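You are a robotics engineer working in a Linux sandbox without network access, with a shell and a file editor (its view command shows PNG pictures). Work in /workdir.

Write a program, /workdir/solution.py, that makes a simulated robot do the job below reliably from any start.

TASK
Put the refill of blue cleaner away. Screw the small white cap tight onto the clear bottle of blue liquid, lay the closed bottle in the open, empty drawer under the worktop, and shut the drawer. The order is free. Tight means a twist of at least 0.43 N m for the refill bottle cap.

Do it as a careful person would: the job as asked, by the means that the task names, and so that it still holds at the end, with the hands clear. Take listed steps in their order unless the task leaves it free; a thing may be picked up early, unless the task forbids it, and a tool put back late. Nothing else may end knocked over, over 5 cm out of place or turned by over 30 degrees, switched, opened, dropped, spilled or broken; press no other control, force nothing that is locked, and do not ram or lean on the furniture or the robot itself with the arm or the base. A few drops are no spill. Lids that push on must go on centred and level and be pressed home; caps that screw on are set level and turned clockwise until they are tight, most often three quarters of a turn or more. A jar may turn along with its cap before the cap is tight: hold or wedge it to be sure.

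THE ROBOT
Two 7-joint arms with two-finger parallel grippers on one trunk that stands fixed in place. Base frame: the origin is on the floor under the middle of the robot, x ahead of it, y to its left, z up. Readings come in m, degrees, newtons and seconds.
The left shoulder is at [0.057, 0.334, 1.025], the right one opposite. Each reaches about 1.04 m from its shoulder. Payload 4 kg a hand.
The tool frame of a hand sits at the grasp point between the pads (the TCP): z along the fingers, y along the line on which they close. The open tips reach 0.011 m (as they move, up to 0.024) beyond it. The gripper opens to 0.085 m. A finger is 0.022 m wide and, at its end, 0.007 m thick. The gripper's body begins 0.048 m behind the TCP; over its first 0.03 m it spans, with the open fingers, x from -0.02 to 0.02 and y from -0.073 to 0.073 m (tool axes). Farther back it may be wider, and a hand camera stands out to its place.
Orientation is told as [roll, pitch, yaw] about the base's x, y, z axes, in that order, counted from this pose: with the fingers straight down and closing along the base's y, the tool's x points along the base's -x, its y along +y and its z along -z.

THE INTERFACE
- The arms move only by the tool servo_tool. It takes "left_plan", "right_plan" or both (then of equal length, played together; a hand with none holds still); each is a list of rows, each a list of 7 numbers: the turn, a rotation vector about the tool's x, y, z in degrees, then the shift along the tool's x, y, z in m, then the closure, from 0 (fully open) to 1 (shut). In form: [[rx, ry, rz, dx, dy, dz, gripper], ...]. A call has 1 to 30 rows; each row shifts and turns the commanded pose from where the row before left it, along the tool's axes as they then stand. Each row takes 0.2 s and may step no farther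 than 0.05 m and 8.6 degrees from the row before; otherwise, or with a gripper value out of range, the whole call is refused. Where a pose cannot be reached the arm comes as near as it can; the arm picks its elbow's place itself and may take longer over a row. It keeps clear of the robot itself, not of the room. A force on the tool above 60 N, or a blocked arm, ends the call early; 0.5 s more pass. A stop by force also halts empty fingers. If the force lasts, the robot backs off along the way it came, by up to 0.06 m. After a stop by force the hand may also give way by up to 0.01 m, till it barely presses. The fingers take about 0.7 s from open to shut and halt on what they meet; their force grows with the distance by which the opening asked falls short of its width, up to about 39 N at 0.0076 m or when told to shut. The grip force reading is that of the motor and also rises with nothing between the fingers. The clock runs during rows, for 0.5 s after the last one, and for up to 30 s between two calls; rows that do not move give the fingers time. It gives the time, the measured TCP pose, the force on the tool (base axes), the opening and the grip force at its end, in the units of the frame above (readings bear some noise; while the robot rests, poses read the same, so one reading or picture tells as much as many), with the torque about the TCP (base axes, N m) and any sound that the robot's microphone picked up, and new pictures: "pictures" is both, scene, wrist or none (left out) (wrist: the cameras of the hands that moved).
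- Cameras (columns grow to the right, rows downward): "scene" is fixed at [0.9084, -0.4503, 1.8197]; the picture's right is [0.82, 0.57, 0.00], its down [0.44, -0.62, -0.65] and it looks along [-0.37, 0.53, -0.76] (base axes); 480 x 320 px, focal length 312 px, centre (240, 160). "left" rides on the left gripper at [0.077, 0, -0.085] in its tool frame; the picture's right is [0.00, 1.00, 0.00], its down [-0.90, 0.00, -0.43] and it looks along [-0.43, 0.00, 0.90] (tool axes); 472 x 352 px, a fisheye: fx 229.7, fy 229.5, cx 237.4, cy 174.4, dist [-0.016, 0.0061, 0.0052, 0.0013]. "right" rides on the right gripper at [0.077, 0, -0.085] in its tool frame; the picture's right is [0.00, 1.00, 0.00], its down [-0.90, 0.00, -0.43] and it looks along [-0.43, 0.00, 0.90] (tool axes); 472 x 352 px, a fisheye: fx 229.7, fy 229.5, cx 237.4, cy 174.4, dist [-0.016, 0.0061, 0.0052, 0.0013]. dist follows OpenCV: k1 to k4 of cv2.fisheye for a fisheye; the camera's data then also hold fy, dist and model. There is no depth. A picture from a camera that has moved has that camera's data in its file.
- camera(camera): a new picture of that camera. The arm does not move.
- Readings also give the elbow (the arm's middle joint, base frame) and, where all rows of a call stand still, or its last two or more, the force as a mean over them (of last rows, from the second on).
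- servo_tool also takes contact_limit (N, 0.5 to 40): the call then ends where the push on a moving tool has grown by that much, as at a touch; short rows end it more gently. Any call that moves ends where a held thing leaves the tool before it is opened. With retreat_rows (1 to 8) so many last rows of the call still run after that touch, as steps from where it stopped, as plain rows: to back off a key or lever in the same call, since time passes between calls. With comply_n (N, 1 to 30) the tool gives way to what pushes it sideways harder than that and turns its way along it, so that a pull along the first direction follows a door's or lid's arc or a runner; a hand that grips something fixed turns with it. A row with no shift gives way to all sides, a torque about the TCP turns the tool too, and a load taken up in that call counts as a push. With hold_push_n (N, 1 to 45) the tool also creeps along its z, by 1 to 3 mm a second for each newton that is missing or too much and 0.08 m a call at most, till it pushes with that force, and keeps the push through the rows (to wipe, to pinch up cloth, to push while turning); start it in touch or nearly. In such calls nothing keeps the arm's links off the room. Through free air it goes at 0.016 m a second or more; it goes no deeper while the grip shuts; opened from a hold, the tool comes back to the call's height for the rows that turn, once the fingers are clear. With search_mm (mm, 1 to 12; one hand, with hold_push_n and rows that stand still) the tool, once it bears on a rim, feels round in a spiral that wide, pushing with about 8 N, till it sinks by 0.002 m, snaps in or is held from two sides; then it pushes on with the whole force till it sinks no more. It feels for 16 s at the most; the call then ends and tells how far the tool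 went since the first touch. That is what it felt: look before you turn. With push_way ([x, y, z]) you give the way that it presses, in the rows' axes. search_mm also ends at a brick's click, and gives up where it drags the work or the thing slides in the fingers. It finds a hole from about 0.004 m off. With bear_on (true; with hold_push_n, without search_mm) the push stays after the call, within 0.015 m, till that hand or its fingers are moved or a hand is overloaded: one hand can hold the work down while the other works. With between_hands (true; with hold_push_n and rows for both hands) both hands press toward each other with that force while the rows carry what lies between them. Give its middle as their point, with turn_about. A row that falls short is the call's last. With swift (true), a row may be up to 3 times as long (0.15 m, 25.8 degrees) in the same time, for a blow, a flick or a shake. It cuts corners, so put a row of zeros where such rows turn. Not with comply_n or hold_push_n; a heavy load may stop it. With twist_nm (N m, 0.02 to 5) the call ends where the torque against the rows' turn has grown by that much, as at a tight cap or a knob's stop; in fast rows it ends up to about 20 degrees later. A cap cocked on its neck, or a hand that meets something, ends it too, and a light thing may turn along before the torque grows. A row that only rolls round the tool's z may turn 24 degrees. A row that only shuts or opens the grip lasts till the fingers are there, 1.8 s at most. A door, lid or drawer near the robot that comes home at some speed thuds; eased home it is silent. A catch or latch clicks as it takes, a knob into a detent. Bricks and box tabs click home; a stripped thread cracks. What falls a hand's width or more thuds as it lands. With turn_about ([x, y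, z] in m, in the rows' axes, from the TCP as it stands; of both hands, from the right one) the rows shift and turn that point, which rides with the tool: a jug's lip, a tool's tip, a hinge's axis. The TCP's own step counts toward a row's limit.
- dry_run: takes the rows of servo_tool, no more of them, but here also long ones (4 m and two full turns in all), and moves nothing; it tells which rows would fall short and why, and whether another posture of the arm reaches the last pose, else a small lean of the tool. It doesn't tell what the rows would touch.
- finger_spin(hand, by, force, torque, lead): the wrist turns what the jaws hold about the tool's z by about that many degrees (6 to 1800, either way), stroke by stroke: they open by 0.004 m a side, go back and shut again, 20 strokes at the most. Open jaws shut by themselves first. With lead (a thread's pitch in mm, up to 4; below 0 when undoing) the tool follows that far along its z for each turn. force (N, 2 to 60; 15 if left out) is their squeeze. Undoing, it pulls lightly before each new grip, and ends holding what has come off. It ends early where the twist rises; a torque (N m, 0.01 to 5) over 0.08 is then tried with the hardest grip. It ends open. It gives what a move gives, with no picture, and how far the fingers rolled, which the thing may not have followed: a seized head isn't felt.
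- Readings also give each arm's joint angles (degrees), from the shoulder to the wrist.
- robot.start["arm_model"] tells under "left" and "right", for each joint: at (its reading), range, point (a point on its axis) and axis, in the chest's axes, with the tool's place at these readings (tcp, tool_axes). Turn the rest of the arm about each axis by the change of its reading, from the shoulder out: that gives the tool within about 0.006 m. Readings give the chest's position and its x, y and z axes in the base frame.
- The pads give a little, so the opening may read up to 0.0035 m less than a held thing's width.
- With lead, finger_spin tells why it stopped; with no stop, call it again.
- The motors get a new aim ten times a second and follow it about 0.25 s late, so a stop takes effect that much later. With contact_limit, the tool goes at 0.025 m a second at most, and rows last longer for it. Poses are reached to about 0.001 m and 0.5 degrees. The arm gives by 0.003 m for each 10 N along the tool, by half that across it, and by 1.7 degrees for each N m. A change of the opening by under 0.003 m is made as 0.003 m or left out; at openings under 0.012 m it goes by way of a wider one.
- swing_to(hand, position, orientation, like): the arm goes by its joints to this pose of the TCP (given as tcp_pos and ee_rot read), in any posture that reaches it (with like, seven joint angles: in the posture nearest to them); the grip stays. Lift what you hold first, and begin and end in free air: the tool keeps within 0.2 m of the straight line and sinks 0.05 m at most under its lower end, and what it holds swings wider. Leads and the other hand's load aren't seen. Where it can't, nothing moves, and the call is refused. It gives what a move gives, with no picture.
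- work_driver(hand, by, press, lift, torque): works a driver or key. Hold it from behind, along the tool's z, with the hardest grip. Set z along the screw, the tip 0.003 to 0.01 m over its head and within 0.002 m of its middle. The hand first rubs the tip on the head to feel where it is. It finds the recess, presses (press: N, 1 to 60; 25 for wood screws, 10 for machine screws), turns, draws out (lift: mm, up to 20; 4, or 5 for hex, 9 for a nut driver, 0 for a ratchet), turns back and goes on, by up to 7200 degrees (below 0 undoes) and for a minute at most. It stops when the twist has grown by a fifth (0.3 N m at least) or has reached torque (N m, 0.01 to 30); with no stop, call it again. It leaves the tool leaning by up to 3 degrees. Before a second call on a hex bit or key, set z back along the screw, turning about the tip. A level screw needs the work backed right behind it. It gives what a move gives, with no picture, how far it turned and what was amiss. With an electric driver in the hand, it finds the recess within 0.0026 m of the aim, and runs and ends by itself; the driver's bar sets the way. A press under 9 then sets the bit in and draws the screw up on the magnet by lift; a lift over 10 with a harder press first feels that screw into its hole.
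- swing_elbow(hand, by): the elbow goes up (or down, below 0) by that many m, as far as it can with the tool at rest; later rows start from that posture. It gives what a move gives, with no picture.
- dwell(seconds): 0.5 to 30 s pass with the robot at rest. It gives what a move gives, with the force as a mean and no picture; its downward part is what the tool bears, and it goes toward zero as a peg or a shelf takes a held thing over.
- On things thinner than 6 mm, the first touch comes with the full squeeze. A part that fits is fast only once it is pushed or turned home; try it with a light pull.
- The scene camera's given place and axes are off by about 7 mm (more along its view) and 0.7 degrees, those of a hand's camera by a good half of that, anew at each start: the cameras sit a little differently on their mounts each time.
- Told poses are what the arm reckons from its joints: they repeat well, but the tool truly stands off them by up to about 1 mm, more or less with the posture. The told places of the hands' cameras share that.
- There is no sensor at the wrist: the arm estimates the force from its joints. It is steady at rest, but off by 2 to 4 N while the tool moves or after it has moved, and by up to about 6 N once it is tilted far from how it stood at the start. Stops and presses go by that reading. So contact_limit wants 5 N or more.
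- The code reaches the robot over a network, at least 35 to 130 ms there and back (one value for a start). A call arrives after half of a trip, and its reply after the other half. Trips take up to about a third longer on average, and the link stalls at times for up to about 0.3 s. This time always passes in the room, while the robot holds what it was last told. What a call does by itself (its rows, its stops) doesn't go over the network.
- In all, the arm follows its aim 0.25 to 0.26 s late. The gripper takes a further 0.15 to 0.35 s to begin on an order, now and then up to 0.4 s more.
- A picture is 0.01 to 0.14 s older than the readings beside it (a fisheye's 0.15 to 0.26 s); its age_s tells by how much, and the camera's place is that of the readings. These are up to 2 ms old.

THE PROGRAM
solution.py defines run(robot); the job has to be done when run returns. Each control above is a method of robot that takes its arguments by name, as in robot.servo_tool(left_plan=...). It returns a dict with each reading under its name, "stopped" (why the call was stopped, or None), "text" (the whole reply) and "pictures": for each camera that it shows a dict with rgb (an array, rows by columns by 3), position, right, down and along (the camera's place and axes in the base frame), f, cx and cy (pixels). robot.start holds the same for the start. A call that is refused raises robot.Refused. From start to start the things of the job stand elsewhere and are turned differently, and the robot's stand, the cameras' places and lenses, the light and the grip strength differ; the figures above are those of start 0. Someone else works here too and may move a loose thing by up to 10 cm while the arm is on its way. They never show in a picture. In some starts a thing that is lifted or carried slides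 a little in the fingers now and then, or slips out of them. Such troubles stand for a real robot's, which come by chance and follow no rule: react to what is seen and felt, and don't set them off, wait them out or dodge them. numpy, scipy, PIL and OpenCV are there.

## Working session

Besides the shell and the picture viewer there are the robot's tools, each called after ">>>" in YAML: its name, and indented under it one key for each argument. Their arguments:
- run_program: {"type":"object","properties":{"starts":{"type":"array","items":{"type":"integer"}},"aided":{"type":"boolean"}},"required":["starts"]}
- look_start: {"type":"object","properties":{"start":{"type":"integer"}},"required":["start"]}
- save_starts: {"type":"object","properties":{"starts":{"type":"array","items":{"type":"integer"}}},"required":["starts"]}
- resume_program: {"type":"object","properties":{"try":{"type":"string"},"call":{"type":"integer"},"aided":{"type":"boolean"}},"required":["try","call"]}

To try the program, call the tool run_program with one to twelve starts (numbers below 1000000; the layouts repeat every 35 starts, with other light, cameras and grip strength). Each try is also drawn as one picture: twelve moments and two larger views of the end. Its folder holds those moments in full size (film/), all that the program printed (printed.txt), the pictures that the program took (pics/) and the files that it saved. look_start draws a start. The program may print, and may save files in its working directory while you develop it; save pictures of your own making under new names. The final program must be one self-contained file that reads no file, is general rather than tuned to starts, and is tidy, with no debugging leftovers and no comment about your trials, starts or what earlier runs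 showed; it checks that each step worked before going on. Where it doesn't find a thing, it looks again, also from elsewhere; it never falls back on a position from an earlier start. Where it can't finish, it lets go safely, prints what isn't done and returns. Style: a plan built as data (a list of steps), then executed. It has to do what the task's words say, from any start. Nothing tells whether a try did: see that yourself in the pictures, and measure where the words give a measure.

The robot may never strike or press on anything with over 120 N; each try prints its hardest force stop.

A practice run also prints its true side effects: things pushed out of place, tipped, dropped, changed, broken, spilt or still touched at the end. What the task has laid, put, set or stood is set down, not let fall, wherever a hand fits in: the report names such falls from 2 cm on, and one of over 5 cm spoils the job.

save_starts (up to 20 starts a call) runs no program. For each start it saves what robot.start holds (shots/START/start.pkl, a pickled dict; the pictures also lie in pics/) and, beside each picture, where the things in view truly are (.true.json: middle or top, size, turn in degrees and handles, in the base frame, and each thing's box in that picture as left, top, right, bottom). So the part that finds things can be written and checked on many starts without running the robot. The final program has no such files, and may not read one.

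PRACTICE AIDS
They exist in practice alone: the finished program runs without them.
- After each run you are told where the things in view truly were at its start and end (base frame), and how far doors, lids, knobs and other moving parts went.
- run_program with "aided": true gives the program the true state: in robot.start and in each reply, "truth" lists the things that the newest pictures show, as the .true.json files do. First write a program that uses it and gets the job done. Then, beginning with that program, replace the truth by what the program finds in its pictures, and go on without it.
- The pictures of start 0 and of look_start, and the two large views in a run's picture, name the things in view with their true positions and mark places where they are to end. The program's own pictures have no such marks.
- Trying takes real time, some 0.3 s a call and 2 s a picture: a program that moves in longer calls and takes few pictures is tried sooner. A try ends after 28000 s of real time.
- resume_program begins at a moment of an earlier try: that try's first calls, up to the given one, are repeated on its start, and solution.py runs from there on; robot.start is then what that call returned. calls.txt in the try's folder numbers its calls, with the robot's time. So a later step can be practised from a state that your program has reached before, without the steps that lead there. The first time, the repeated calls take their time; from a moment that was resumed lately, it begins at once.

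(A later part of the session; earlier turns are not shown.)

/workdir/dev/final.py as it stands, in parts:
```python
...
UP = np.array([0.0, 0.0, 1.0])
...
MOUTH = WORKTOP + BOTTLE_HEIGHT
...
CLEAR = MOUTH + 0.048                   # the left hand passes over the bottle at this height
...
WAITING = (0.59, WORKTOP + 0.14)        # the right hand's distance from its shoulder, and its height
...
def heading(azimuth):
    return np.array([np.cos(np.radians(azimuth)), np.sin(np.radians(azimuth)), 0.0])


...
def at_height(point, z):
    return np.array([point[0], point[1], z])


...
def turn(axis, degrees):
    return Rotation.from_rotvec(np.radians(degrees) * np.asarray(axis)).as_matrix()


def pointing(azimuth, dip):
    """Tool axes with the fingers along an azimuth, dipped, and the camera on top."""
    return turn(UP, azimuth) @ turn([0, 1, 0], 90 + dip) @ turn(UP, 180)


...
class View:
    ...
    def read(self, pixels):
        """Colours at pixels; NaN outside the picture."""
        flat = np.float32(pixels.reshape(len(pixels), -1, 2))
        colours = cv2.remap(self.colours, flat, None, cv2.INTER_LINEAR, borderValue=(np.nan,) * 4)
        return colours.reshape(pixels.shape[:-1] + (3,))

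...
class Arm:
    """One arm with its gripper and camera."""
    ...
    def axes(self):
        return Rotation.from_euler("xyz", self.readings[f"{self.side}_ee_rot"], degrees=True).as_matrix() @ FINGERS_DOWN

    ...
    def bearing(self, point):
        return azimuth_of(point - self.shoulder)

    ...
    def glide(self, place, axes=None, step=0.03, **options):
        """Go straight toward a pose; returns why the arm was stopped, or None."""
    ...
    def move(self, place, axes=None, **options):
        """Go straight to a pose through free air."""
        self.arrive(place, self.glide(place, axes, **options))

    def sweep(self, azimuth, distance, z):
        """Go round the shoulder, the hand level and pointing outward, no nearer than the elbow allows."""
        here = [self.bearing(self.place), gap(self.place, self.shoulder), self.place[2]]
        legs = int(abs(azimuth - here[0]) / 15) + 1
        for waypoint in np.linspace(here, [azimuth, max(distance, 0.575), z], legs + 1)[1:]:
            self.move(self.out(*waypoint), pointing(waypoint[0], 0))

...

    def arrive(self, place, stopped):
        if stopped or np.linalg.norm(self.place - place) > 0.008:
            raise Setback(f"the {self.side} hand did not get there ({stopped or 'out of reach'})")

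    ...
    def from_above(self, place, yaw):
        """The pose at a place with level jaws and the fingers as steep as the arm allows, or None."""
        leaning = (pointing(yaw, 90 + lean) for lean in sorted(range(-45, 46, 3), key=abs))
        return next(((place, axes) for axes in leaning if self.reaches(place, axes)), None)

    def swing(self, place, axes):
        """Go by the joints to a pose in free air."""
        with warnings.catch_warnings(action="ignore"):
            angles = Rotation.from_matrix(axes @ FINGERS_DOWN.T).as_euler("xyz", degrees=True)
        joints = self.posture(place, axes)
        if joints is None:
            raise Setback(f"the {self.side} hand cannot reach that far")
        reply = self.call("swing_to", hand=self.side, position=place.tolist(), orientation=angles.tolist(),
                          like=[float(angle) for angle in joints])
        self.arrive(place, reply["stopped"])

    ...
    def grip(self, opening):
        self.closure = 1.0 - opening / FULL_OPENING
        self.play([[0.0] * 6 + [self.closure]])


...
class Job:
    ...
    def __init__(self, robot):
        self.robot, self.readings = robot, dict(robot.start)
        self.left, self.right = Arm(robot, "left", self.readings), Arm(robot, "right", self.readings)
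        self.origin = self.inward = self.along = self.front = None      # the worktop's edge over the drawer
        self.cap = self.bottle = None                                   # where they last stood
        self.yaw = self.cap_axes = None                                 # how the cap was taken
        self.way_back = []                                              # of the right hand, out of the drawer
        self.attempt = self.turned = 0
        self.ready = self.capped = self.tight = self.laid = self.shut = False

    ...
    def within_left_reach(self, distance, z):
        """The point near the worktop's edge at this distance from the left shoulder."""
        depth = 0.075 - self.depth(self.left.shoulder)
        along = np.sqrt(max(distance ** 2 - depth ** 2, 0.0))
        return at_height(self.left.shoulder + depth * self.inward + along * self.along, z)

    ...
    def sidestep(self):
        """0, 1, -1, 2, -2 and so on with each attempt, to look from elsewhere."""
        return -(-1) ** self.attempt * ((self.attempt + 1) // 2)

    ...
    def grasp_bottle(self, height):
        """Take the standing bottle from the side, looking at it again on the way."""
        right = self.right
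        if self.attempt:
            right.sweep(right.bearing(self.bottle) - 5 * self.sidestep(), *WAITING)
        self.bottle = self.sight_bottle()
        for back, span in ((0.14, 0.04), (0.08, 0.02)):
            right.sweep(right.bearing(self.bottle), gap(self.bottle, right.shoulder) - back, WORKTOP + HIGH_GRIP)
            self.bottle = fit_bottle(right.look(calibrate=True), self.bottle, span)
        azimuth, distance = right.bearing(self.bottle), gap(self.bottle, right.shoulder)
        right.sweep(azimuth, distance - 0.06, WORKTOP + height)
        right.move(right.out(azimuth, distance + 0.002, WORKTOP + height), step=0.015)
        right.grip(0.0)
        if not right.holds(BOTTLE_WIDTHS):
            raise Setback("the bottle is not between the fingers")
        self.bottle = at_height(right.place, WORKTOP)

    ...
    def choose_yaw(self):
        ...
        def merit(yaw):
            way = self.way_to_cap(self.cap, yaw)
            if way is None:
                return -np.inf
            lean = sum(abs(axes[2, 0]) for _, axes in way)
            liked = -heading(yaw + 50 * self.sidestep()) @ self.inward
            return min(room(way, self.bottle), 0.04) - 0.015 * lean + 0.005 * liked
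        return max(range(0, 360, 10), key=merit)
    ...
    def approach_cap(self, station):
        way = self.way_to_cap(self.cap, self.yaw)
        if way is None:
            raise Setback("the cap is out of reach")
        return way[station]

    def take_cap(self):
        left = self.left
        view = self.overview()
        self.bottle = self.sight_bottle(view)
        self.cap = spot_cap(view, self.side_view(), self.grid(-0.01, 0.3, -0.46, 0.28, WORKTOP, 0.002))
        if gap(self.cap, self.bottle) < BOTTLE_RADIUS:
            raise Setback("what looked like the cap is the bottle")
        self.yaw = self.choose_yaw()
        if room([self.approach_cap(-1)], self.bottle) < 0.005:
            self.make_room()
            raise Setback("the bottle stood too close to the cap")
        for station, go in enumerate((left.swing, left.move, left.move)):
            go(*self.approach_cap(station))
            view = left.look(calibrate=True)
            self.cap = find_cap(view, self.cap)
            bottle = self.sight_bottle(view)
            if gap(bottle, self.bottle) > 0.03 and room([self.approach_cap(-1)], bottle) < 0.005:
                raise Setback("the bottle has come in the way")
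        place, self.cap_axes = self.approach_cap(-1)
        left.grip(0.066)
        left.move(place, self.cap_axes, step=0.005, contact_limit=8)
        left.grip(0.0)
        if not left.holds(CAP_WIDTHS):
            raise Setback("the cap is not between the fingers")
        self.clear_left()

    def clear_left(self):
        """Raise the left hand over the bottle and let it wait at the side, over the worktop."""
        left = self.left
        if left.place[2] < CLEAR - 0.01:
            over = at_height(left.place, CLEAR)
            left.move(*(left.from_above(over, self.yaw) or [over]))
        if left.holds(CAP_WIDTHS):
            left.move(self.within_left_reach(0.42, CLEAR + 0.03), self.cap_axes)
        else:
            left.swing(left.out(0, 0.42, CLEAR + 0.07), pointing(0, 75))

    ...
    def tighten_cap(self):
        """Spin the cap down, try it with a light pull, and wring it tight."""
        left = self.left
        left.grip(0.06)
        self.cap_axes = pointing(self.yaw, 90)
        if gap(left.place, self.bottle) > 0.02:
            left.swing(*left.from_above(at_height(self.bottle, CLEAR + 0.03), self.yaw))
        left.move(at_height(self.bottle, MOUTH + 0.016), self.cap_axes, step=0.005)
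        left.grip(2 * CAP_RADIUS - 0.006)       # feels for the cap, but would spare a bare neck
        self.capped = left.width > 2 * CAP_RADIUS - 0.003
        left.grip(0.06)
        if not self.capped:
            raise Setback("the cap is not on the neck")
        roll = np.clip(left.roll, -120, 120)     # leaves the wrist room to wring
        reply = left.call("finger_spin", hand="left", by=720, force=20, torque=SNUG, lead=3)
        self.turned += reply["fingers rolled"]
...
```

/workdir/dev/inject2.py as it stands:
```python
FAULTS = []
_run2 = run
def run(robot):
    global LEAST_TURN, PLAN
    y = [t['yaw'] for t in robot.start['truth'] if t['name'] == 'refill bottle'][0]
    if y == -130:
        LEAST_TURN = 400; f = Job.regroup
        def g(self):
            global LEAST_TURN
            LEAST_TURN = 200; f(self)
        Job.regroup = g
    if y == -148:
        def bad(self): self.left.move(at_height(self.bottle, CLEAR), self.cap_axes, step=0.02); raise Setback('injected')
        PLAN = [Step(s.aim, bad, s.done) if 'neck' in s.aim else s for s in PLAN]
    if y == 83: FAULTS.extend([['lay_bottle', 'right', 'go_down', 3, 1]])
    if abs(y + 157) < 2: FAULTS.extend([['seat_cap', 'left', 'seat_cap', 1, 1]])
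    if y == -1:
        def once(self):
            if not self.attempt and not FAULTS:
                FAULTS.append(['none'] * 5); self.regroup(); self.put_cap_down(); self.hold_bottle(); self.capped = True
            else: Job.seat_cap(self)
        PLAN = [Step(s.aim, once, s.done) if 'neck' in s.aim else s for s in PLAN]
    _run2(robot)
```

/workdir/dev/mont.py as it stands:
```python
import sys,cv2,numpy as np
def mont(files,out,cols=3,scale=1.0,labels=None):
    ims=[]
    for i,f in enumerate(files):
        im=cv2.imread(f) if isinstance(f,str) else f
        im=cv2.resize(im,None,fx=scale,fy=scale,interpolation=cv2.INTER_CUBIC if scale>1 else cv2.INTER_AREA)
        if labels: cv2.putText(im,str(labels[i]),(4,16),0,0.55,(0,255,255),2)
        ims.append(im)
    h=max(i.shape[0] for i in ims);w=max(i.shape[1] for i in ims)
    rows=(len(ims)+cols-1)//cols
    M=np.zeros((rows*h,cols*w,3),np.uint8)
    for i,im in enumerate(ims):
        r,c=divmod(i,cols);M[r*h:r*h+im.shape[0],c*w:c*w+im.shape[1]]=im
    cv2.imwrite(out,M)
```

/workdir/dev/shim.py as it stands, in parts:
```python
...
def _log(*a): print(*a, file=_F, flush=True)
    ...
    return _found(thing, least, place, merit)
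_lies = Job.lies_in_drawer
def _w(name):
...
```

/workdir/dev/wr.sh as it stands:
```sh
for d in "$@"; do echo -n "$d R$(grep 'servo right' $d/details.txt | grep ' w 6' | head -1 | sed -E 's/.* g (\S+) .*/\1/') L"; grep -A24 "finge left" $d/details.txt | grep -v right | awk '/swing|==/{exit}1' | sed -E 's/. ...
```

>>> run_program:
  starts: [145,215]
  aided: true

```text
start 145: the program ran to its end; ended at 341 s after 178 calls; force stops 0; side effects: none; picture: runs/038_start145/film.png
truly, at the start (base frame, m): refill bottle middle [0.757, 0.068, 1.006], turned -1.0 degrees; second sink unit drawer inside top [0.669, -0.116, 0.622], turned -45.0 degrees; second sink unit drawer middle [0.623, -0.162, 0.643], slid to 0.4 (shut 0.0, open 0.475); tea mug middle [0.501, 0.387, 0.957], turned -125.0 degrees; refill bottle cap middle [0.672, 0.134, 0.918], turned 45.0 degrees
truly, at the end (base frame, m): refill bottle middle [0.891, 0.101, 0.658], turned -44.0 degrees; second sink unit drawer middle [0.906, 0.121, 0.643], slid to -0.0 (shut 0.0, open 0.475); tea mug middle [0.501, 0.387, 0.957], turned -125.0 degrees; soap pump middle [0.578, 0.551, 1.045], slid to -0.0 (shut 0.0, open 0.013); nail brush middle [0.776, 0.31, 0.927], turned 25.0 degrees
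truly, parts that move: second sink unit drawer slides from 0 (shut) to 475 (open) mm: 400 at the start, -0 to 400 on the way, -0 at the end; soap pump slides from 0 (shut) to 13 (open) mm: -0 at the start, -0 to -0 on the way, -0 at the end; top sink unit drawer slides from 0 (shut) to 475 (open) mm: 0 at the start, 0 to 0 on the way, 0 at the end
Could not screw the cap tight: the cap is not on the neck.
The bottle is capped and lies in the shut drawer.

start 215: the program ran to its end; ended at 258 s after 140 calls; force stops 0; side effects: none; picture: runs/038_start215/film.png
truly, at the start (base frame, m): refill bottle middle [0.757, 0.068, 1.006], turned -1.0 degrees; second sink unit drawer inside top [0.669, -0.116, 0.622], turned -45.0 degrees; second sink unit drawer middle [0.623, -0.162, 0.643], slid to 0.4 (shut 0.0, open 0.475); tea mug middle [0.501, 0.387, 0.957], turned -125.0 degrees; refill bottle cap middle [0.672, 0.134, 0.918], turned 45.0 degrees
truly, at the end (base frame, m): refill bottle middle [0.877, 0.126, 0.658], turned -45.0 degrees; second sink unit drawer middle [0.906, 0.121, 0.643], slid to -0.0 (shut 0.0, open 0.475); tea mug middle [0.501, 0.387, 0.957], turned -125.0 degrees; soap pump middle [0.578, 0.551, 1.045], slid to -0.0 (shut 0.0, open 0.013); nail brush middle [0.776, 0.31, 0.927], turned 25.0 degrees
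truly, parts that move: second sink unit drawer slides from 0 (shut) to 475 (open) mm: 400 at the start, -0 to 400 on the way, -0 at the end; soap pump slides from 0 (shut) to 13 (open) mm: -0 at the start, -0 to -0 on the way, -0 at the end; top sink unit drawer slides from 0 (shut) to 475 (open) mm: 0 at the start, 0 to 0 on the way, 0 at the end; third sink unit drawer slides from 0 (shut) to 475 (open) mm: 0 at the start, 0 to 0 on the way, 0 at the end
Could not set the cap on the neck: it found no way there; nothing moved.
Could not hold the bottle: the bottle is not to be seen where it was looked for.
The bottle is capped and lies in the shut drawer.
```

```bash
cd /workdir && grep -n -B12 -A32 "REFUSED" runs/038_start215/details.txt | cut -c1-200; sh dev/wr.sh runs/038*; grep -A14 "finge left" runs/037_start145/details.txt | cut -c1-130
```

```text
47-FOUND grasp_bottle/fit_bottle merit 0.69 [592.0, 178.0, 910.0] err [-0.5, -1.2, 0.0] tilt 0
48-  #51 75s servo right  [548.0, 136.0, 1016.0] w 85.2 F [1.0, -1.0, 0.0] Tz -0.01 g 0.1 j7 6.5 
49-  #52 77s servo right  [593.0, 179.0, 1018.0] w 85.2 F [-1.0, 1.0, 1.0] Tz -0.13 g 0.1 j7 6.6 
50-  #53 79s servo right  [594.0, 179.0, 1018.0] w 60.7 F [0.0, 1.0, 4.0] Tz -0.01 g 39.5 j7 6.6 
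51-== regroup attempt 0
52-  #54 80s servo left  [478.0, 296.0, 1180.0] w 38.9 F [0.0, 2.0, 0.0] Tz -0.15 g 38.2 j7 174.8 
53-  #55 82s servo right {'contact_limit': 6} [594.0, 179.0, 1018.0] w 60.7 F [0.0, 1.0, 3.0] Tz -0.09 g 38.6 j7 6.7 {'stopped': "stopped in row 4 (right hand): the force on the tool changed by as muc
54-  #56 83s servo right  [594.0, 179.0, 1018.0] w 85.2 F [-0.0, 1.0, 2.0] Tz -0.08 g 0.1 j7 6.4 
55-  #57 84s servo right  [492.0, 82.0, 1018.0] w 85.2 F [1.0, 2.0, 2.0] Tz -0.07 g 0.1 j7 7.0 
56-  #58 86s servo right  [570.0, -27.0, 1034.0] w 85.2 F [1.0, 2.0, 0.0] Tz -0.35 g 0.0 j7 3.8 
57-  #59 88s servo right  [621.0, -149.0, 1050.0] w 85.2 F [0.0, 2.0, 1.0] Tz -0.35 g 0.0 j7 0.7 
58-== put_cap_down attempt 0
59:  #60 REFUSED swing_to it found no way there; nothing moved
60-SETBACK put_cap_down Refused('it found no way there; nothing moved')
61-== regroup attempt 0
62-  #61 88s servo left  [479.0, 294.0, 1180.0] w 38.9 F [-0.0, 1.0, 0.0] Tz -0.22 g 38.5 j7 174.5 
63-  #62 89s servo right  [621.0, -148.0, 1050.0] w 85.2 F [0.0, 2.0, 1.0] Tz -0.38 g 0.1 j7 0.7 
64-  #63 90s servo right  [607.0, -154.0, 1018.0] w 85.2 F [1.0, 1.0, 2.0] Tz -0.13 g 0.0 j7 0.9 
65-  #64 91s servo right  [621.0, -149.0, 1050.0] w 85.2 F [1.0, 1.0, 0.0] Tz -0.21 g 0.1 j7 1.0 
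66-== hold_bottle attempt 0
67-FOUND sight_bottle/find_bottle merit 1.47 [614.0, 256.0, 910.0] err [68.1, -40.7, 0.0] tilt 0
68-  #67 94s servo right  [591.0, 4.0, 1034.0] w 85.2 F [0.0, -0.0, 2.0] Tz -0.03 g 0.0 j7 4.4 
69-  #68 95s servo right  [517.0, 154.0, 1016.0] w 85.2 F [1.0, 0.0, 2.0] Tz 0.16 g 0.1 j7 7.9 
70-MISSED grasp_bottle/fit_bottle merit 0.29 [644.0, 216.0, 910.0] err [60.7, 9.0, 0.0] tilt 0
71-SETBACK hold_bottle Setback('the bottle is not to be seen where it was looked for')
72-== regroup attempt 0
73-  #70 96s servo left  [478.0, 296.0, 1180.0] w 38.9 F [0.0, 1.0, 1.0] Tz -0.21 g 38.5 j7 174.3 
74-  #71 98s servo right  [518.0, 155.0, 1016.0] w 85.2 F [-0.0, 0.0, 0.0] Tz 0.06 g 0.0 j7 7.8 
75-  #72 99s servo right  [455.0, 88.0, 1017.0] w 85.2 F [1.0, 2.0, 1.0] Tz -0.03 g 0.1 j7 7.8 
76-  #73 101s servo right  [552.0, -20.0, 1034.0] w 85.2 F [-1.0, 1.0, 0.0] Tz -0.24 g 0.1 j7 4.2 
77-  #74 102s servo right  [621.0, -149.0, 1050.0] w 85.2 F [1.0, 1.0, 0.0] Tz -0.18 g 0.0 j7 0.6 
78-== hold_bottle attempt 1
79-  #75 104s servo right  [573.0, -37.0, 1050.0] w 85.2 F [1.0, 1.0, 2.0] Tz -0.18 g 0.0 j7 3.7 
80-  #76 106s servo right  [501.0, 62.0, 1050.0] w 85.2 F [1.0, -0.0, 0.0] Tz 0.24 g 0.0 j7 6.5 
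81-FOUND sight_bottle/find_bottle merit 1.47 [605.0, 194.0, 910.0] err [17.5, -3.3, 0.0] tilt 0
82-  #79 107s servo right  [505.0, 96.0, 1017.0] w 85.2 F [0.0, 1.0, 2.0] Tz -0.07 g 0.0 j7 7.5 
83-FOUND grasp_bottle/fit_bottle merit 0.69 [596.0, 182.0, 910.0] err [3.1, -1.4, 0.0] tilt 0
84-  #81 108s servo right  [538.0, 127.0, 1016.0] w 85.2 F [-0.0, -1.0, 1.0] Tz -0.02 g 0.0 j7 7.4 
85-FOUND grasp_bottle/fit_bottle merit 0.69 [597.0, 181.0, 910.0] err [2.4, -0.2, 0.0] tilt 0
86-  #83 109s servo right  [554.0, 139.0, 1018.0] w 85.2 F [-2.0, 0.0, 1.0] Tz -0.16 g 0.1 j7 7.5 
87-  #84 111s servo right  [598.0, 182.0, 1017.0] w 85.2 F [-0.0, -1.0, 1.0] Tz -0.02 g 0.1 j7 7.8 
88-  #85 113s servo right  [598.0, 181.0, 1018.0] w 60.4 F [1.0, -1.0, 2.0] Tz 0.13 g 38.9 j7 7.7 
89-  #86 115s servo left  [597.0, 180.0, 1150.0] w 38.9 F [0.0, 1.0, 1.0] Tz -0.12 g 38.6 j7 163.3 
90-FOUND held_cap/fit_cap merit 0.62 [599.0, 180.0, 1123.0] err [-0.0, 0.7, -2.0] tilt 0
91-  #88 116s servo left  [596.0, 182.0, 1137.0] w 38.9 F [0.0, 1.0, 0.0] Tz -0.02 g 38.4 j7 163.3 
runs/038_start145 R29.6 L30.1: 0.02 0.12 0.01 0.78 0.86
runs/038_start215 R38.7 L38.5: -0.03 -0.08 -0.07 0.59 0.64 0.88
  #83 147s finge left {'by': 720} [593.0, 190.0, 1118.0] w 57.6 F [1.0, -1.0, -1.0] Tz 0.04 g 0.1 j7 -62.1 {'stopped': 'the twist 
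  #84 149s servo left  [593.0, 190.0, 1118.0] w 60.8 F [1.0, -1.0, 0.0] Tz 0.0 g 0.0 j7 -115.4 
  #85 151s servo left  [594.0, 192.0, 1119.0] w 40.0 F [3.0, 2.0, 1.0] Tz -0.09 g 29.3 j7 -115.4 
  #86 153s servo left {'contact_limit': 8} [593.0, 191.0, 1122.0] w 39.6 F [0.0, 0.0, -4.0] Tz 0.0 g 29.5 j7 -115.8 {'stopped': "s
  #87 154s servo left  [593.0, 191.0, 1120.0] w 39.6 F [1.0, 0.0, 1.0] Tz 0.01 g 30.0 j7 -115.5 
  #88 155s servo left  [593.0, 192.0, 1121.0] w 39.6 F [2.0, -1.0, 3.0] Tz 0.6 g 29.6 j7 -113.8 
  #89 155s servo left  [593.0, 191.0, 1121.0] w 39.6 F [0.0, -0.0, 3.0] Tz 0.53 g 29.1 j7 -111.2 
  #90 156s servo left  [592.0, 192.0, 1121.0] w 39.2 F [1.0, 0.0, 3.0] Tz 0.46 g 29.0 j7 -108.4 
  #91 157s servo left  [592.0, 192.0, 1122.0] w 39.2 F [0.0, 1.0, 3.0] Tz 0.53 g 28.3 j7 -105.8 
  #92 158s servo left  [592.0, 192.0, 1121.0] w 39.2 F [-2.0, 0.0, 3.0] Tz 0.82 g 27.9 j7 -103.2 
  #93 159s servo left  [592.0, 192.0, 1121.0] w 39.2 F [-3.0, 0.0, 3.0] Tz 0.63 g 27.8 j7 -100.4 
  #94 159s servo left  [593.0, 192.0, 1121.0] w 39.2 F [-4.0, 1.0, 3.0] Tz 0.77 g 27.5 j7 -97.8 
  #95 160s servo left  [594.0, 191.0, 1120.0] w 70.0 F [0.0, -0.0, 1.0] Tz -0.03 g 0.0 j7 -96.7 
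  #96 167s servo left  [592.0, 191.0, 1141.0] w 70.0 F [1.0, 1.0, 1.0] Tz 0.06 g 0.0 j7 11.9 
  #97 170s servo left  [592.0, 191.0, 1151.0] w 70.0 F [-0.0, -1.0, 0.0] Tz -0.06 g 0.1 j7 58.0 
```

```bash
cd /workdir && cat dev/data.py; ls runs/038_start215/pics | sed -n 1,60p | tr '\n' ' '
```

```text
import sys,glob,pickle,cv2,numpy as np
sys.path.insert(0,'/workdir/dev')
from mont import mont
def recs(pat='*',tag=None):
    out=[]
    for d in sorted(glob.glob('/workdir/runs/'+pat)):
        try: D=pickle.load(open(d+'/data.pkl','rb'))
        except Exception: continue
        for r in D:
            if tag is None or r['tag'] in tag.split(','):
                r['pic']['rgb']=cv2.imdecode(r['pic']['rgb'],1); r['run']=d.split('/')[-1]; out.append(r)
    return out
if __name__=='__main__':
    R=recs(sys.argv[1],None if sys.argv[2]=='all' else sys.argv[2])
    a=int(sys.argv[3]) if len(sys.argv)>3 else 0; z=int(sys.argv[4]) if len(sys.argv)>4 else 99
    cols=int(sys.argv[5]) if len(sys.argv)>5 else 4; sc=float(sys.argv[6]) if len(sys.argv)>6 else 1
    R=R[a:z]; print(len(R))
    mont([r['pic']['rgb'][...,::-1].copy() for r in R],'/workdir/dev/m1.png',cols,sc,[r['run'][:3]+'/'+r['run'][9:]+' '+r['tag'] for r in R])
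000_left.json 000_left.png 000_right.json 000_right.png 000_scene.json 000_scene.png 003_left.json 003_left.png 004_right.json 004_right.png 009_right.json 009_right.png 011_left.json 011_left.png 012_scene.json 012_scene.png 013_right.json 013_right.png 015_right.json 015_right.png 019_left.json 019_left.png 020_scene.json 020_scene.png 021_right.json 021_right.png 023_left.json 023_left.png 024_scene.json 024_scene.png 025_right.json 025_right.png 027_left.json 027_left.png 028_scene.json 028_scene.png 029_right.json 029_right.png 037_scene.json 037_scene.png 038_right.json 038_right.png 040_right.json 040_right.png 042_right.json 042_right.png 054_scene.json 054_scene.png 055_right.json 055_right.png 057_right.json 057_right.png 059_right.json 059_right.png 077_scene.json 077_scene.png 078_right.json 078_right.png 081_right.json 081_right.png 
```

```bash
cd /workdir && python - <<'E'
import cv2,numpy as np
a=cv2.imread('runs/038_start215/pics/077_scene.png');b=cv2.imread('runs/038_start215/pics/078_right.png');c=cv2.imread('runs/038_start215/pics/081_right.png')
H=352
a=cv2.copyMakeBorder(a,0,H-a.shape[0],0,0,cv2.BORDER_CONSTANT)
cv2.imwrite('dev/m1.png',np.hstack([a,b,c]))
E
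```

```text
(no output)
```

View /workdir/dev/m1.png

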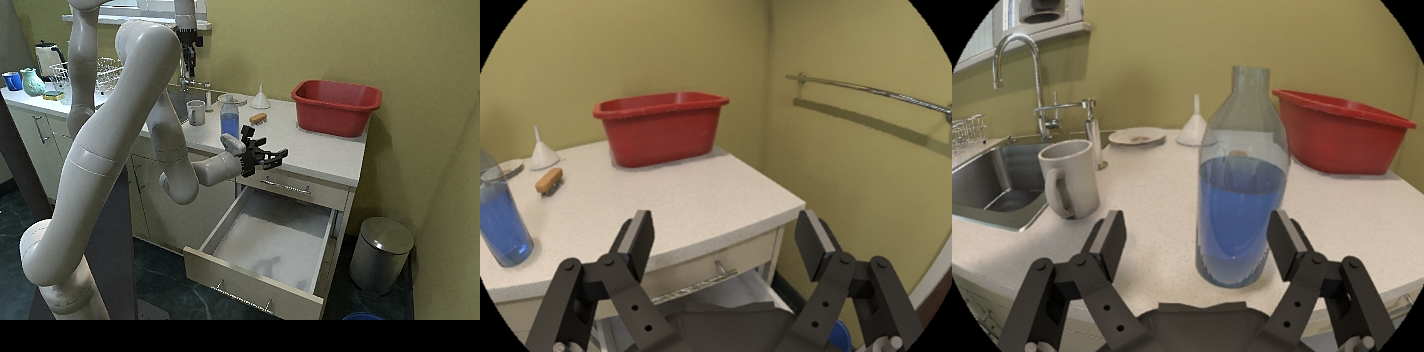

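```bash
cd /workdir && cp dev/final.py dev/final_v2.py && python - <<'E'
p='dev/final.py'
s=open(p).read()
def rep(a,b,n=1):
    global s
    assert s.count(a)==n,(a,s.count(a))
    s=s.replace(a,b)
rep('''        self.arrive(place, self.glide(place, axes, **options))
''','''        self.arrive(place, self.axes if axes is None else axes, self.glide(place, axes, **options))
''')
rep('''    def arrive(self, place, stopped):
        if stopped or np.linalg.norm(self.place - place) > 0.008:
''','''    def arrive(self, place, axes, stopped):
        askew = np.degrees(Rotation.from_matrix(self.axes.T @ axes).magnitude())
        if stopped or np.linalg.norm(self.place - place) > 0.008 or askew > 8:
''')
rep('''        self.arrive(place, reply["stopped"])''','''        self.arrive(place, axes, reply["stopped"])''')
rep('''        """The pose at a place with level jaws and the fingers as steep as the arm allows, or None."""
        leaning = (pointing(yaw, 90 + lean) for lean in sorted(range(-45, 46, 3), key=abs))
''','''        """The steepest pose in reach at a place, or None: jaws level, yaw counted from the arm's bearing."""
        leaning = (pointing(self.bearing(place) + yaw, 90 + lean) for lean in sorted(range(-45, 46, 3), key=abs))
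''')
rep('''        self.yaw = self.cap_axes = None                                 # how the cap was taken
''','''        self.yaw = self.cap_axes = None                                 # the cap's grip, from the arm's bearing
''')
rep('''        if self.attempt:
            right.sweep(right.bearing(self.bottle) - 5 * self.sidestep(), *WAITING)
''','''        right.sweep(right.bearing(self.bottle) - 5 * self.sidestep(), *WAITING)
''')
rep('''            liked = -heading(yaw + 50 * self.sidestep()) @ self.inward
''','''            liked = -heading(self.left.bearing(self.cap) + yaw + 50 * self.sidestep()) @ self.inward
''')
rep('''        place, self.cap_axes = self.approach_cap(-1)
        left.grip(0.066)
        left.move(place, self.cap_axes, step=0.005, contact_limit=8)
''','''        place, axes = self.approach_cap(-1)
        self.cap_axes = turn(UP, -left.bearing(place)) @ axes
        left.grip(0.066)
        left.move(place, axes, step=0.005, contact_limit=8)
''')
rep('''    def clear_left(self):
''','''    def with_cap(self, place):
        """The pose at a place that keeps the cap level and the wrist rolled as when it took it."""
        return place, turn(UP, self.left.bearing(place)) @ self.cap_axes

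    def clear_left(self):
''')
rep('''left.move(self.within_left_reach(0.42, CLEAR + 0.03), self.cap_axes)''','''left.move(*self.with_cap(self.within_left_reach(0.42, CLEAR + 0.03)))''')
rep('''left.move(at_height(self.bottle, CLEAR), self.cap_axes, step=0.02)''','''left.move(*self.with_cap(at_height(self.bottle, CLEAR)), step=0.02)''')
rep('''left.move(at_height(self.bottle, MOUTH + 0.016), self.cap_axes, step=0.005)''','''left.move(*self.with_cap(at_height(self.bottle, MOUTH + 0.016)), step=0.005)''')
open(p,'w').write(s)
p='dev/inject2.py'
s=open(p).read()
rep('self.left.move(at_height(self.bottle, CLEAR), self.cap_axes, step=0.02)','self.left.move(*self.with_cap(at_height(self.bottle, CLEAR)), step=0.02)')
open(p,'w').write(s)
p='dev/shim.py'
s=open(p).read()
rep('''_lies = Job''','''_arrive = Arm.arrive
def _ar(self, place, axes, stopped):
    a = np.degrees(Rotation.from_matrix(self.axes.T @ axes).magnitude()); d = np.linalg.norm(self.place - place) * 1000
    if a > 2.5 or d > 4: _log('OFF', self.side, [x.name for x in _tb.extract_stack()][-4:-1], '%.1f deg %.1f mm' % (a, d))
    _arrive(self, place, axes, stopped)
Arm.arrive = _ar
_lies = Job''')
open(p,'w').write(s)
E
grep -n "cap_axes\|self.yaw" dev/final.py; cat dev/final.py dev/shim.py > solution.py; python -c "import ast;ast.parse(open('solution.py').read())"; cat dev/sum.py
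```

```text
450:        self.yaw = self.cap_axes = None                                 # the cap's grip, from the arm's bearing
594:        way = self.way_to_cap(self.cap, self.yaw)
606:        self.yaw = self.choose_yaw()
618:        self.cap_axes = turn(UP, -left.bearing(place)) @ axes
628:        return place, turn(UP, self.left.bearing(place)) @ self.cap_axes
635:            left.move(*(left.from_above(over, self.yaw) or [over]))
665:        self.cap_axes = pointing(self.yaw, 90)
667:            left.swing(*left.from_above(at_height(self.bottle, CLEAR + 0.03), self.yaw))
719:        self.yaw = self.choose_yaw()
import sys,glob,re,collections,numpy as np
S=collections.defaultdict(list)
for d in sorted(glob.glob('/workdir/runs/'+sys.argv[1])):
    try: L=open(d+'/details.txt').read().split('\n')
    except Exception: continue
    run=d.split('/')[-1]; ex=[]
    for l in L:
        m=re.match(r'(FOUND|MISSED) (\S+) merit (\S+) \[.*?\] ?(err (\[.*?\]))?',l)
        if m:
            e=eval(m[5]) if m[5] else [0,0,0]
            S[m[2]].append((float(m[3]),np.hypot(e[0],e[1]),e[2],run))
            if m[1]=='MISSED': ex.append(l[:110])
        if 'SETBACK' in l or 'REFUSED' in l: ex.append(l[:170])
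        if 'search_mm' in l: ex.append('search')
        m=re.search(r"'fingers rolled': (\S+),",l)
        if m: ex.append('rolled '+m[1])
        if 'heard' in l: ex.append(re.search(r"#\d+",l)[0]+l[l.index("'heard'"):][7:60])
    print(run,' | '.join(ex))
for k,v in S.items():
    a=np.array([x[:3] for x in v]); print(k.ljust(28),len(a),'merit',np.sort(a[:,0])[:4],'err',np.round(np.sort(a[:,1])[-4:],1),v[a[:,1].argmax()][3],'z %.1f..%.1f'%(a[:,2].min(),a[:,2].max()))
```

>>> run_program:
  starts: [210,211,212,213,214,250,216,217,218,219]
  aided: true

```text
start 210: the program ran to its end; ended at 238 s after 121 calls; force stops 0; side effects: none; picture: runs/039_start210/film.png
truly, at the start (base frame, m): refill bottle middle [0.766, 0.187, 1.006], turned -148.0 degrees; second sink unit drawer inside top [0.669, -0.116, 0.622], turned -45.0 degrees; second sink unit drawer middle [0.623, -0.162, 0.643], slid to 0.4 (shut 0.0, open 0.475); tea mug middle [0.501, 0.387, 0.957], turned -125.0 degrees; refill bottle cap middle [0.595, 0.211, 0.918], turned 45.0 degrees
truly, at the end (base frame, m): refill bottle middle [0.888, 0.099, 0.658], turned -47.0 degrees; second sink unit drawer middle [0.906, 0.121, 0.643], slid to -0.0 (shut 0.0, open 0.475); tea mug middle [0.501, 0.387, 0.957], turned -125.0 degrees; soap pump middle [0.578, 0.551, 1.045], slid to -0.0 (shut 0.0, open 0.013); nail brush middle [0.7, 0.386, 0.927], turned 25.0 degrees
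truly, parts that move: second sink unit drawer slides from 0 (shut) to 475 (open) mm: 400 at the start, -0 to 400 on the way, -0 at the end; soap pump slides from 0 (shut) to 13 (open) mm: -0 at the start, -0 to -0 on the way, -0 at the end; top sink unit drawer slides from 0 (shut) to 475 (open) mm: 0 at the start, 0 to 0 on the way, 0 at the end
The bottle is capped and lies in the shut drawer.

start 211: the program ran to its end; ended at 226 s after 112 calls; force stops 0; side effects: none; picture: runs/039_start211/film.png
truly, at the start (base frame, m): refill bottle middle [0.745, 0.039, 1.006], turned 99.0 degrees; second sink unit drawer inside top [0.669, -0.116, 0.622], turned -45.0 degrees; second sink unit drawer middle [0.623, -0.162, 0.643], slid to 0.4 (shut 0.0, open 0.475); refill bottle cap middle [0.603, 0.15, 0.918], turned 45.0 degrees; tea mug middle [0.501, 0.387, 0.957], turned -125.0 degrees
truly, at the end (base frame, m): refill bottle middle [0.885, 0.117, 0.658], turned 135.0 degrees; second sink unit drawer middle [0.906, 0.121, 0.643], slid to -0.0 (shut 0.0, open 0.475); tea mug middle [0.501, 0.387, 0.957], turned -125.0 degrees; soap pump middle [0.578, 0.551, 1.045], slid to -0.0 (shut 0.0, open 0.013); nail brush middle [0.708, 0.326, 0.927], turned 25.0 degrees
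truly, parts that move: second sink unit drawer slides from 0 (shut) to 475 (open) mm: 400 at the start, -0 to 400 on the way, -0 at the end; soap pump slides from 0 (shut) to 13 (open) mm: -0 at the start, -0 to -0 on the way, -0 at the end; top sink unit drawer slides from 0 (shut) to 475 (open) mm: 0 at the start, 0 to 0 on the way, 0 at the end; third sink unit drawer slides from 0 (shut) to 475 (open) mm: 0 at the start, 0 to 0 on the way, 0 at the end
The bottle is capped and lies in the shut drawer.

start 212: the program ran to its end; ended at 234 s after 112 calls; force stops 0; side effects: none; picture: runs/039_start212/film.png
truly, at the start (base frame, m): refill bottle middle [0.761, 0.047, 1.006], turned 83.0 degrees; second sink unit drawer inside top [0.669, -0.045, 0.622], turned -45.0 degrees; second sink unit drawer middle [0.623, -0.091, 0.643], slid to 0.4 (shut 0.0, open 0.475); tea mug middle [0.501, 0.458, 0.957], turned -125.0 degrees
truly, at the end (base frame, m): refill bottle middle [0.9, 0.178, 0.658], turned 135.0 degrees; second sink unit drawer middle [0.906, 0.191, 0.643], slid to -0.0 (shut 0.0, open 0.475); tea mug middle [0.501, 0.458, 0.957], turned -125.0 degrees; soap pump middle [0.578, 0.621, 1.045], slid to -0.0 (shut 0.0, open 0.013); nail brush middle [0.787, 0.37, 0.927], turned 25.0 degrees
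truly, parts that move: second sink unit drawer slides from 0 (shut) to 475 (open) mm: 400 at the start, -0 to 400 on the way, -0 at the end; top sink unit drawer slides from 0 (shut) to 475 (open) mm: 0 at the start, 0 to 0 on the way, 0 at the end; soap pump slides from 0 (shut) to 13 (open) mm: -0 at the start, -0 to -0 on the way, -0 at the end; third sink unit drawer slides from 0 (shut) to 475 (open) mm: 0 at the start, 0 to 0 on the way, 0 at the end
The bottle is capped and lies in the shut drawer.

start 213: the program ran to its end; ended at 231 s after 114 calls; force stops 0; side effects: none; picture: runs/039_start213/film.png
truly, at the start (base frame, m): refill bottle middle [0.759, 0.259, 1.006], turned -29.0 degrees; second sink unit drawer inside top [0.704, -0.081, 0.622], turned -45.0 degrees; second sink unit drawer middle [0.658, -0.127, 0.643], slid to 0.4 (shut 0.0, open 0.475); tea mug middle [0.536, 0.423, 0.957], turned -125.0 degrees; refill bottle cap middle [0.637, 0.24, 0.918], turned 45.0 degrees
truly, at the end (base frame, m): refill bottle middle [0.913, 0.161, 0.658], turned -44.0 degrees; second sink unit drawer middle [0.941, 0.156, 0.643], slid to -0.0 (shut 0.0, open 0.475); tea mug middle [0.536, 0.423, 0.957], turned -125.0 degrees; soap pump middle [0.613, 0.586, 1.045], slid to -0.0 (shut 0.0, open 0.013); nail brush middle [0.742, 0.415, 0.927], turned 25.0 degrees
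truly, parts that move: second sink unit drawer slides from 0 (shut) to 475 (open) mm: 400 at the start, -0 to 400 on the way, -0 at the end; soap pump slides from 0 (shut) to 13 (open) mm: -0 at the start, -0 to -0 on the way, -0 at the end; top sink unit drawer slides from 0 (shut) to 475 (open) mm: 0 at the start, 0 to 0 on the way, 0 at the end
The bottle is capped and lies in the shut drawer.

start 214: the program ran to its end; ended at 252 s after 112 calls; force stops 0; side effects: none; picture: runs/039_start214/film.png
truly, at the start (base frame, m): refill bottle middle [0.974, -0.041, 1.006], turned 122.0 degrees; second sink unit drawer inside top [0.669, -0.116, 0.622], turned -45.0 degrees; second sink unit drawer middle [0.623, -0.162, 0.643], slid to 0.4 (shut 0.0, open 0.475); tea mug middle [0.501, 0.387, 0.957], turned -125.0 degrees; refill bottle cap middle [0.687, 0.119, 0.918], turned 45.0 degrees
truly, at the end (base frame, m): refill bottle middle [0.886, 0.111, 0.658], turned 137.0 degrees; second sink unit drawer middle [0.906, 0.121, 0.643], slid to -0.0 (shut 0.0, open 0.475); tea mug middle [0.501, 0.387, 0.957], turned -125.0 degrees; soap pump middle [0.578, 0.551, 1.045], slid to -0.0 (shut 0.0, open 0.013); nail brush middle [0.792, 0.294, 0.927], turned 25.0 degrees
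truly, parts that move: second sink unit drawer slides from 0 (shut) to 475 (open) mm: 400 at the start, -0 to 400 on the way, -0 at the end; soap pump slides from 0 (shut) to 13 (open) mm: -0 at the start, -0 to -0 on the way, -0 at the end; top sink unit drawer slides from 0 (shut) to 475 (open) mm: 0 at the start, 0 to 0 on the way, 0 at the end; third sink unit drawer slides from 0 (shut) to 475 (open) mm: 0 at the start, 0 to 0 on the way, 0 at the end
The bottle is capped and lies in the shut drawer.

start 250: the program ran to its end; ended at 237 s after 111 calls; force stops 0; side effects: none; picture: runs/039_start250/film.png
truly, at the start (base frame, m): refill bottle middle [0.757, 0.068, 1.006], turned -1.0 degrees; second sink unit drawer inside top [0.669, -0.116, 0.622], turned -45.0 degrees; second sink unit drawer middle [0.623, -0.162, 0.643], slid to 0.4 (shut 0.0, open 0.475); tea mug middle [0.501, 0.387, 0.957], turned -125.0 degrees; refill bottle cap middle [0.672, 0.134, 0.918], turned 45.0 degrees
truly, at the end (base frame, m): refill bottle middle [0.885, 0.114, 0.658], turned -45.0 degrees; second sink unit drawer middle [0.906, 0.121, 0.643], slid to -0.0 (shut 0.0, open 0.475); tea mug middle [0.501, 0.387, 0.957], turned -125.0 degrees; soap pump middle [0.578, 0.551, 1.045], slid to -0.0 (shut 0.0, open 0.013); nail brush middle [0.776, 0.31, 0.927], turned 25.0 degrees
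truly, parts that move: second sink unit drawer slides from 0 (shut) to 475 (open) mm: 400 at the start, -0 to 400 on the way, -0 at the end; soap pump slides from 0 (shut) to 13 (open) mm: -0 at the start, -0 to -0 on the way, -0 at the end; top sink unit drawer slides from 0 (shut) to 475 (open) mm: 0 at the start, 0 to 0 on the way, 0 at the end; third sink unit drawer slides from 0 (shut) to 475 (open) mm: 0 at the start, 0 to 0 on the way, 0 at the end
The bottle is capped and lies in the shut drawer.

start 216: the program ran to its end; ended at 229 s after 115 calls; force stops 0; side effects: none; picture: runs/039_start216/film.png
truly, at the start (base frame, m): refill bottle middle [0.686, 0.151, 1.006], turned 140.0 degrees; second sink unit drawer inside top [0.704, -0.081, 0.622], turned -45.0 degrees; second sink unit drawer middle [0.658, -0.127, 0.643], slid to 0.4 (shut 0.0, open 0.475); refill bottle cap middle [0.632, 0.245, 0.918], turned 45.0 degrees; tea mug middle [0.536, 0.423, 0.957], turned -125.0 degrees
truly, at the end (base frame, m): refill bottle middle [0.919, 0.149, 0.658], turned 135.0 degrees; second sink unit drawer middle [0.941, 0.156, 0.643], slid to -0.0 (shut 0.0, open 0.475); tea mug middle [0.536, 0.423, 0.957], turned -125.0 degrees; soap pump middle [0.613, 0.586, 1.045], slid to -0.0 (shut 0.0, open 0.013); nail brush middle [0.737, 0.42, 0.927], turned 25.0 degrees
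truly, parts that move: second sink unit drawer slides from 0 (shut) to 475 (open) mm: 400 at the start, -0 to 400 on the way, -0 at the end; soap pump slides from 0 (shut) to 13 (open) mm: -0 at the start, -0 to -0 on the way, -0 at the end; top sink unit drawer slides from 0 (shut) to 475 (open) mm: 0 at the start, 0 to 0 on the way, 0 at the end
The bottle is capped and lies in the shut drawer.

start 217: the program ran to its end; ended at 235 s after 115 calls; force stops 0; side effects: none; picture: runs/039_start217/film.png
truly, at the start (base frame, m): refill bottle middle [0.699, 0.234, 1.006], turned -51.0 degrees; second sink unit drawer inside top [0.634, -0.081, 0.622], turned -45.0 degrees; second sink unit drawer middle [0.588, -0.127, 0.643], slid to 0.4 (shut 0.0, open 0.475); tea mug middle [0.465, 0.423, 0.957], turned -125.0 degrees; refill bottle cap middle [0.639, 0.167, 0.918], turned 45.0 degrees
truly, at the end (base frame, m): refill bottle middle [0.855, 0.146, 0.658], turned -46.0 degrees; second sink unit drawer middle [0.87, 0.156, 0.643], slid to -0.0 (shut 0.0, open 0.475); tea mug middle [0.465, 0.423, 0.957], turned -125.0 degrees; soap pump middle [0.543, 0.586, 1.045], slid to -0.0 (shut 0.0, open 0.013); nail brush middle [0.744, 0.342, 0.927], turned 25.0 degrees
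truly, parts that move: second sink unit drawer slides from 0 (shut) to 475 (open) mm: 400 at the start, -0 to 400 on the way, -0 at the end; top sink unit drawer slides from 0 (shut) to 475 (open) mm: 0 at the start, 0 to 0 on the way, 0 at the end; soap pump slides from 0 (shut) to 13 (open) mm: -0 at the start, -0 to -0 on the way, -0 at the end; third sink unit drawer slides from 0 (shut) to 475 (open) mm: 0 at the start, 0 to 0 on the way, 0 at the end
The bottle is capped and lies in the shut drawer.

start 218: the program ran to its end; ended at 234 s after 117 calls; force stops 0; side effects: none; picture: runs/039_start218/film.png
truly, at the start (base frame, m): refill bottle middle [0.813, -0.031, 1.006], turned -157.0 degrees; second sink unit drawer inside top [0.669, -0.116, 0.622], turned -45.0 degrees; second sink unit drawer middle [0.623, -0.162, 0.643], slid to 0.4 (shut 0.0, open 0.475); refill bottle cap middle [0.596, 0.143, 0.918], turned 45.0 degrees; tea mug middle [0.501, 0.387, 0.957], turned -125.0 degrees
truly, at the end (base frame, m): refill bottle middle [0.886, 0.104, 0.658], turned -47.0 degrees; second sink unit drawer middle [0.906, 0.121, 0.643], slid to -0.0 (shut 0.0, open 0.475); tea mug middle [0.501, 0.387, 0.957], turned -125.0 degrees; soap pump middle [0.578, 0.551, 1.045], slid to -0.0 (shut 0.0, open 0.013); nail brush middle [0.701, 0.319, 0.927], turned 25.0 degrees
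truly, parts that move: second sink unit drawer slides from 0 (shut) to 475 (open) mm: 400 at the start, -0 to 400 on the way, -0 at the end; soap pump slides from 0 (shut) to 13 (open) mm: -0 at the start, -0 to -0 on the way, -0 at the end; top sink unit drawer slides from 0 (shut) to 475 (open) mm: 0 at the start, 0 to 0 on the way, 0 at the end
The bottle is capped and lies in the shut drawer.

start 219: the program ran to its end; ended at 245 s after 115 calls; force stops 0; side effects: none; picture: runs/039_start219/film.png
truly, at the start (base frame, m): refill bottle middle [0.914, -0.075, 1.006], turned -88.0 degrees; second sink unit drawer inside top [0.74, -0.116, 0.622], turned -45.0 degrees; second sink unit drawer middle [0.694, -0.162, 0.643], slid to 0.4 (shut 0.0, open 0.475); tea mug middle [0.571, 0.387, 0.957], turned -125.0 degrees
truly, at the end (base frame, m): refill bottle middle [0.961, 0.11, 0.658], turned -45.0 degrees; second sink unit drawer middle [0.976, 0.121, 0.643], slid to -0.0 (shut 0.0, open 0.475); tea mug middle [0.571, 0.387, 0.957], turned -125.0 degrees; soap pump middle [0.649, 0.551, 1.045], slid to -0.0 (shut 0.0, open 0.013)
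truly, parts that move: second sink unit drawer slides from 0 (shut) to 475 (open) mm: 400 at the start, -0 to 400 on the way, -0 at the end; soap pump slides from 0 (shut) to 13 (open) mm: -0 at the start, -0 to -0 on the way, -0 at the end; top sink unit drawer slides from 0 (shut) to 475 (open) mm: 0 at the start, 0 to 0 on the way, 0 at the end
The bottle is capped and lies in the shut drawer.
```

```bash
cd /workdir && python dev/sum.py '039*'; sh dev/wr.sh runs/039*; grep -H OFF runs/039*/details.txt | cut -c6-200; for d in runs/039*; do echo -n "$d "; grep -o "servo left.* j7 [-0-9.]*" $d/details.txt | sed 's/.*j7 //' | sort -n | sed -n '1p;$p' | tr '\n' ' '; grep END $d/details.txt; done
```

```text
039_start210 rolled 336.0 | #119: 'click'}
039_start211 rolled 336.0 | #110: 'click'}
039_start212 rolled 341.0 | #110: 'click'}
039_start213 rolled 332.0 | #112: 'click'}
039_start214 search | rolled 512.0 | #110: 'click'}
039_start216 rolled 348.0 | #113: 'click'}
039_start217 rolled 332.0 | #113: 'click'}
039_start218 rolled 326.0 | #115: 'click'}
039_start219 rolled 322.0 | #113: 'click'}
039_start250 rolled 322.0 | #109: 'click'}
survey/find_edge             10 merit [0.48 0.5  0.52 0.53] err [0. 0. 0. 0.] 039_start210 z 0.0..0.0
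survey/find_drawer           10 merit [0.71 0.74 0.79 0.79] err [11.3 11.6 13.6 16. ] 039_start213 z 0.0..0.0
sight_bottle/find_bottle     70 merit [0.88 0.91 0.95 1.06] err [16.3 17.2 18.6 26.7] 039_start217 z 0.0..0.0
take_cap/spot_cap            10 merit [1.   1.04 1.16 1.19] err [5.1 5.4 6.8 7.1] 039_start219 z 0.0..0.0
take_cap/find_cap            30 merit [0.29 0.32 0.33 0.42] err [2.3 2.3 2.4 2.7] 039_start214 z 0.0..0.0
grasp_bottle/fit_bottle      60 merit [0.62 0.62 0.63 0.63] err [3.  3.  3.4 4.3] 039_start218 z 0.0..0.0
held_cap/fit_cap             30 merit [0.58 0.6  0.61 0.61] err [1.8 2.2 2.2 2.4] 039_start214 z -2.9..2.4
runs/039_start210 R32.0 L31.9: 0.0 0.09 0.14 0.7 0.76 0.83 0.87 0.77 0.97 0.82 0.64 0.6 0.66 0.85 1.09
runs/039_start211 R35.9 L35.4: -0.12 -0.1 -0.09 0.59 0.6 0.74 0.89
runs/039_start212 R40.6 L40.6: 0.05 0.09 0.11 0.78 0.87 0.89 1.09
runs/039_start213 R41.9 L41.2: -0.06 -0.12 -0.17 0.52 0.76 0.73 0.78 1.05
runs/039_start214 R L36.6: -0.05 -0.01 0.05 0.67 0.88 1.01
runs/039_start216 R32.9 L32.4: 0.29 0.07 0.16 0.9 0.97 0.96 0.71 0.8 1.23
runs/039_start217 R25.0 L26.0: 0.13 0.05 0.06 0.45 0.42 0.68 0.88 0.9 0.96
runs/039_start218 R30.9 L30.8: 0.0 -0.03 0.1 0.57 0.82 0.94 0.8 0.84 0.92 0.75 0.72 1.0
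runs/039_start219 R25.2 L25.9: -0.01 0.09 0.08 0.76 0.9 0.91 0.6 0.81 0.73 0.95
runs/039_start250 R33.1 L34.6: 0.07 -0.09 0.01 0.51 0.74 0.97
039_start212/details.txt:OFF right ['w', 'shut_drawer', 'move'] 0.8 deg 4.6 mm
039_start213/details.txt:OFF right ['w', 'shut_drawer', 'move'] 1.0 deg 5.3 mm
039_start217/details.txt:OFF right ['w', 'shut_drawer', 'move'] 0.9 deg 4.5 mm
039_start219/details.txt:OFF right ['w', 'shut_drawer', 'move'] 0.6 deg 5.2 mm
039_start250/details.txt:OFF right ['w', 'shut_drawer', 'move'] 0.5 deg 5.4 mm
runs/039_start210 114.5 148.3 END yaw 240 cam [2.5, 0.2, 2.0] [-4.5, -0.0, -3.8] cpu 7
runs/039_start211 114.5 126.0 END yaw 240 cam [3.8, -1.0, -3.2] [-0.0, -0.7, -0.2] cpu 7
runs/039_start212 116.6 139.7 END yaw 220 cam [-4.2, 7.8, 2.8] [-1.8, -2.5, -5.7] cpu 7
runs/039_start213 118.0 150.6 END yaw 210 cam [-5.5, -3.0, 1.3] [-0.7, -1.3, 1.3] cpu 7
runs/039_start214 117.8 150.1 END yaw 210 cam [-2.7, 4.5, -3.7] [1.5, -2.3, 0.7] cpu 6
runs/039_start216 -160.1 -98.7 END yaw 160 cam [-0.0, 3.8, -4.3] [3.8, 1.8, -5.0] cpu 6
runs/039_start217 117.5 149.8 END yaw 210 cam [-5.7, -1.5, -0.5] [0.7, -0.7, -5.3] cpu 7
runs/039_start218 116.3 141.7 END yaw 230 cam [-2.3, -1.2, 4.5] [-2.8, -2.0, -0.2] cpu 7
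runs/039_start219 117.8 158.8 END yaw 200 cam [-3.7, 2.2, -1.8] [-0.0, 2.5, 3.7] cpu 7
runs/039_start250 118.2 159.5 END yaw 200 cam [-1.7, 3.0, 1.5] [0.3, -1.5, 0.3] cpu 7
```

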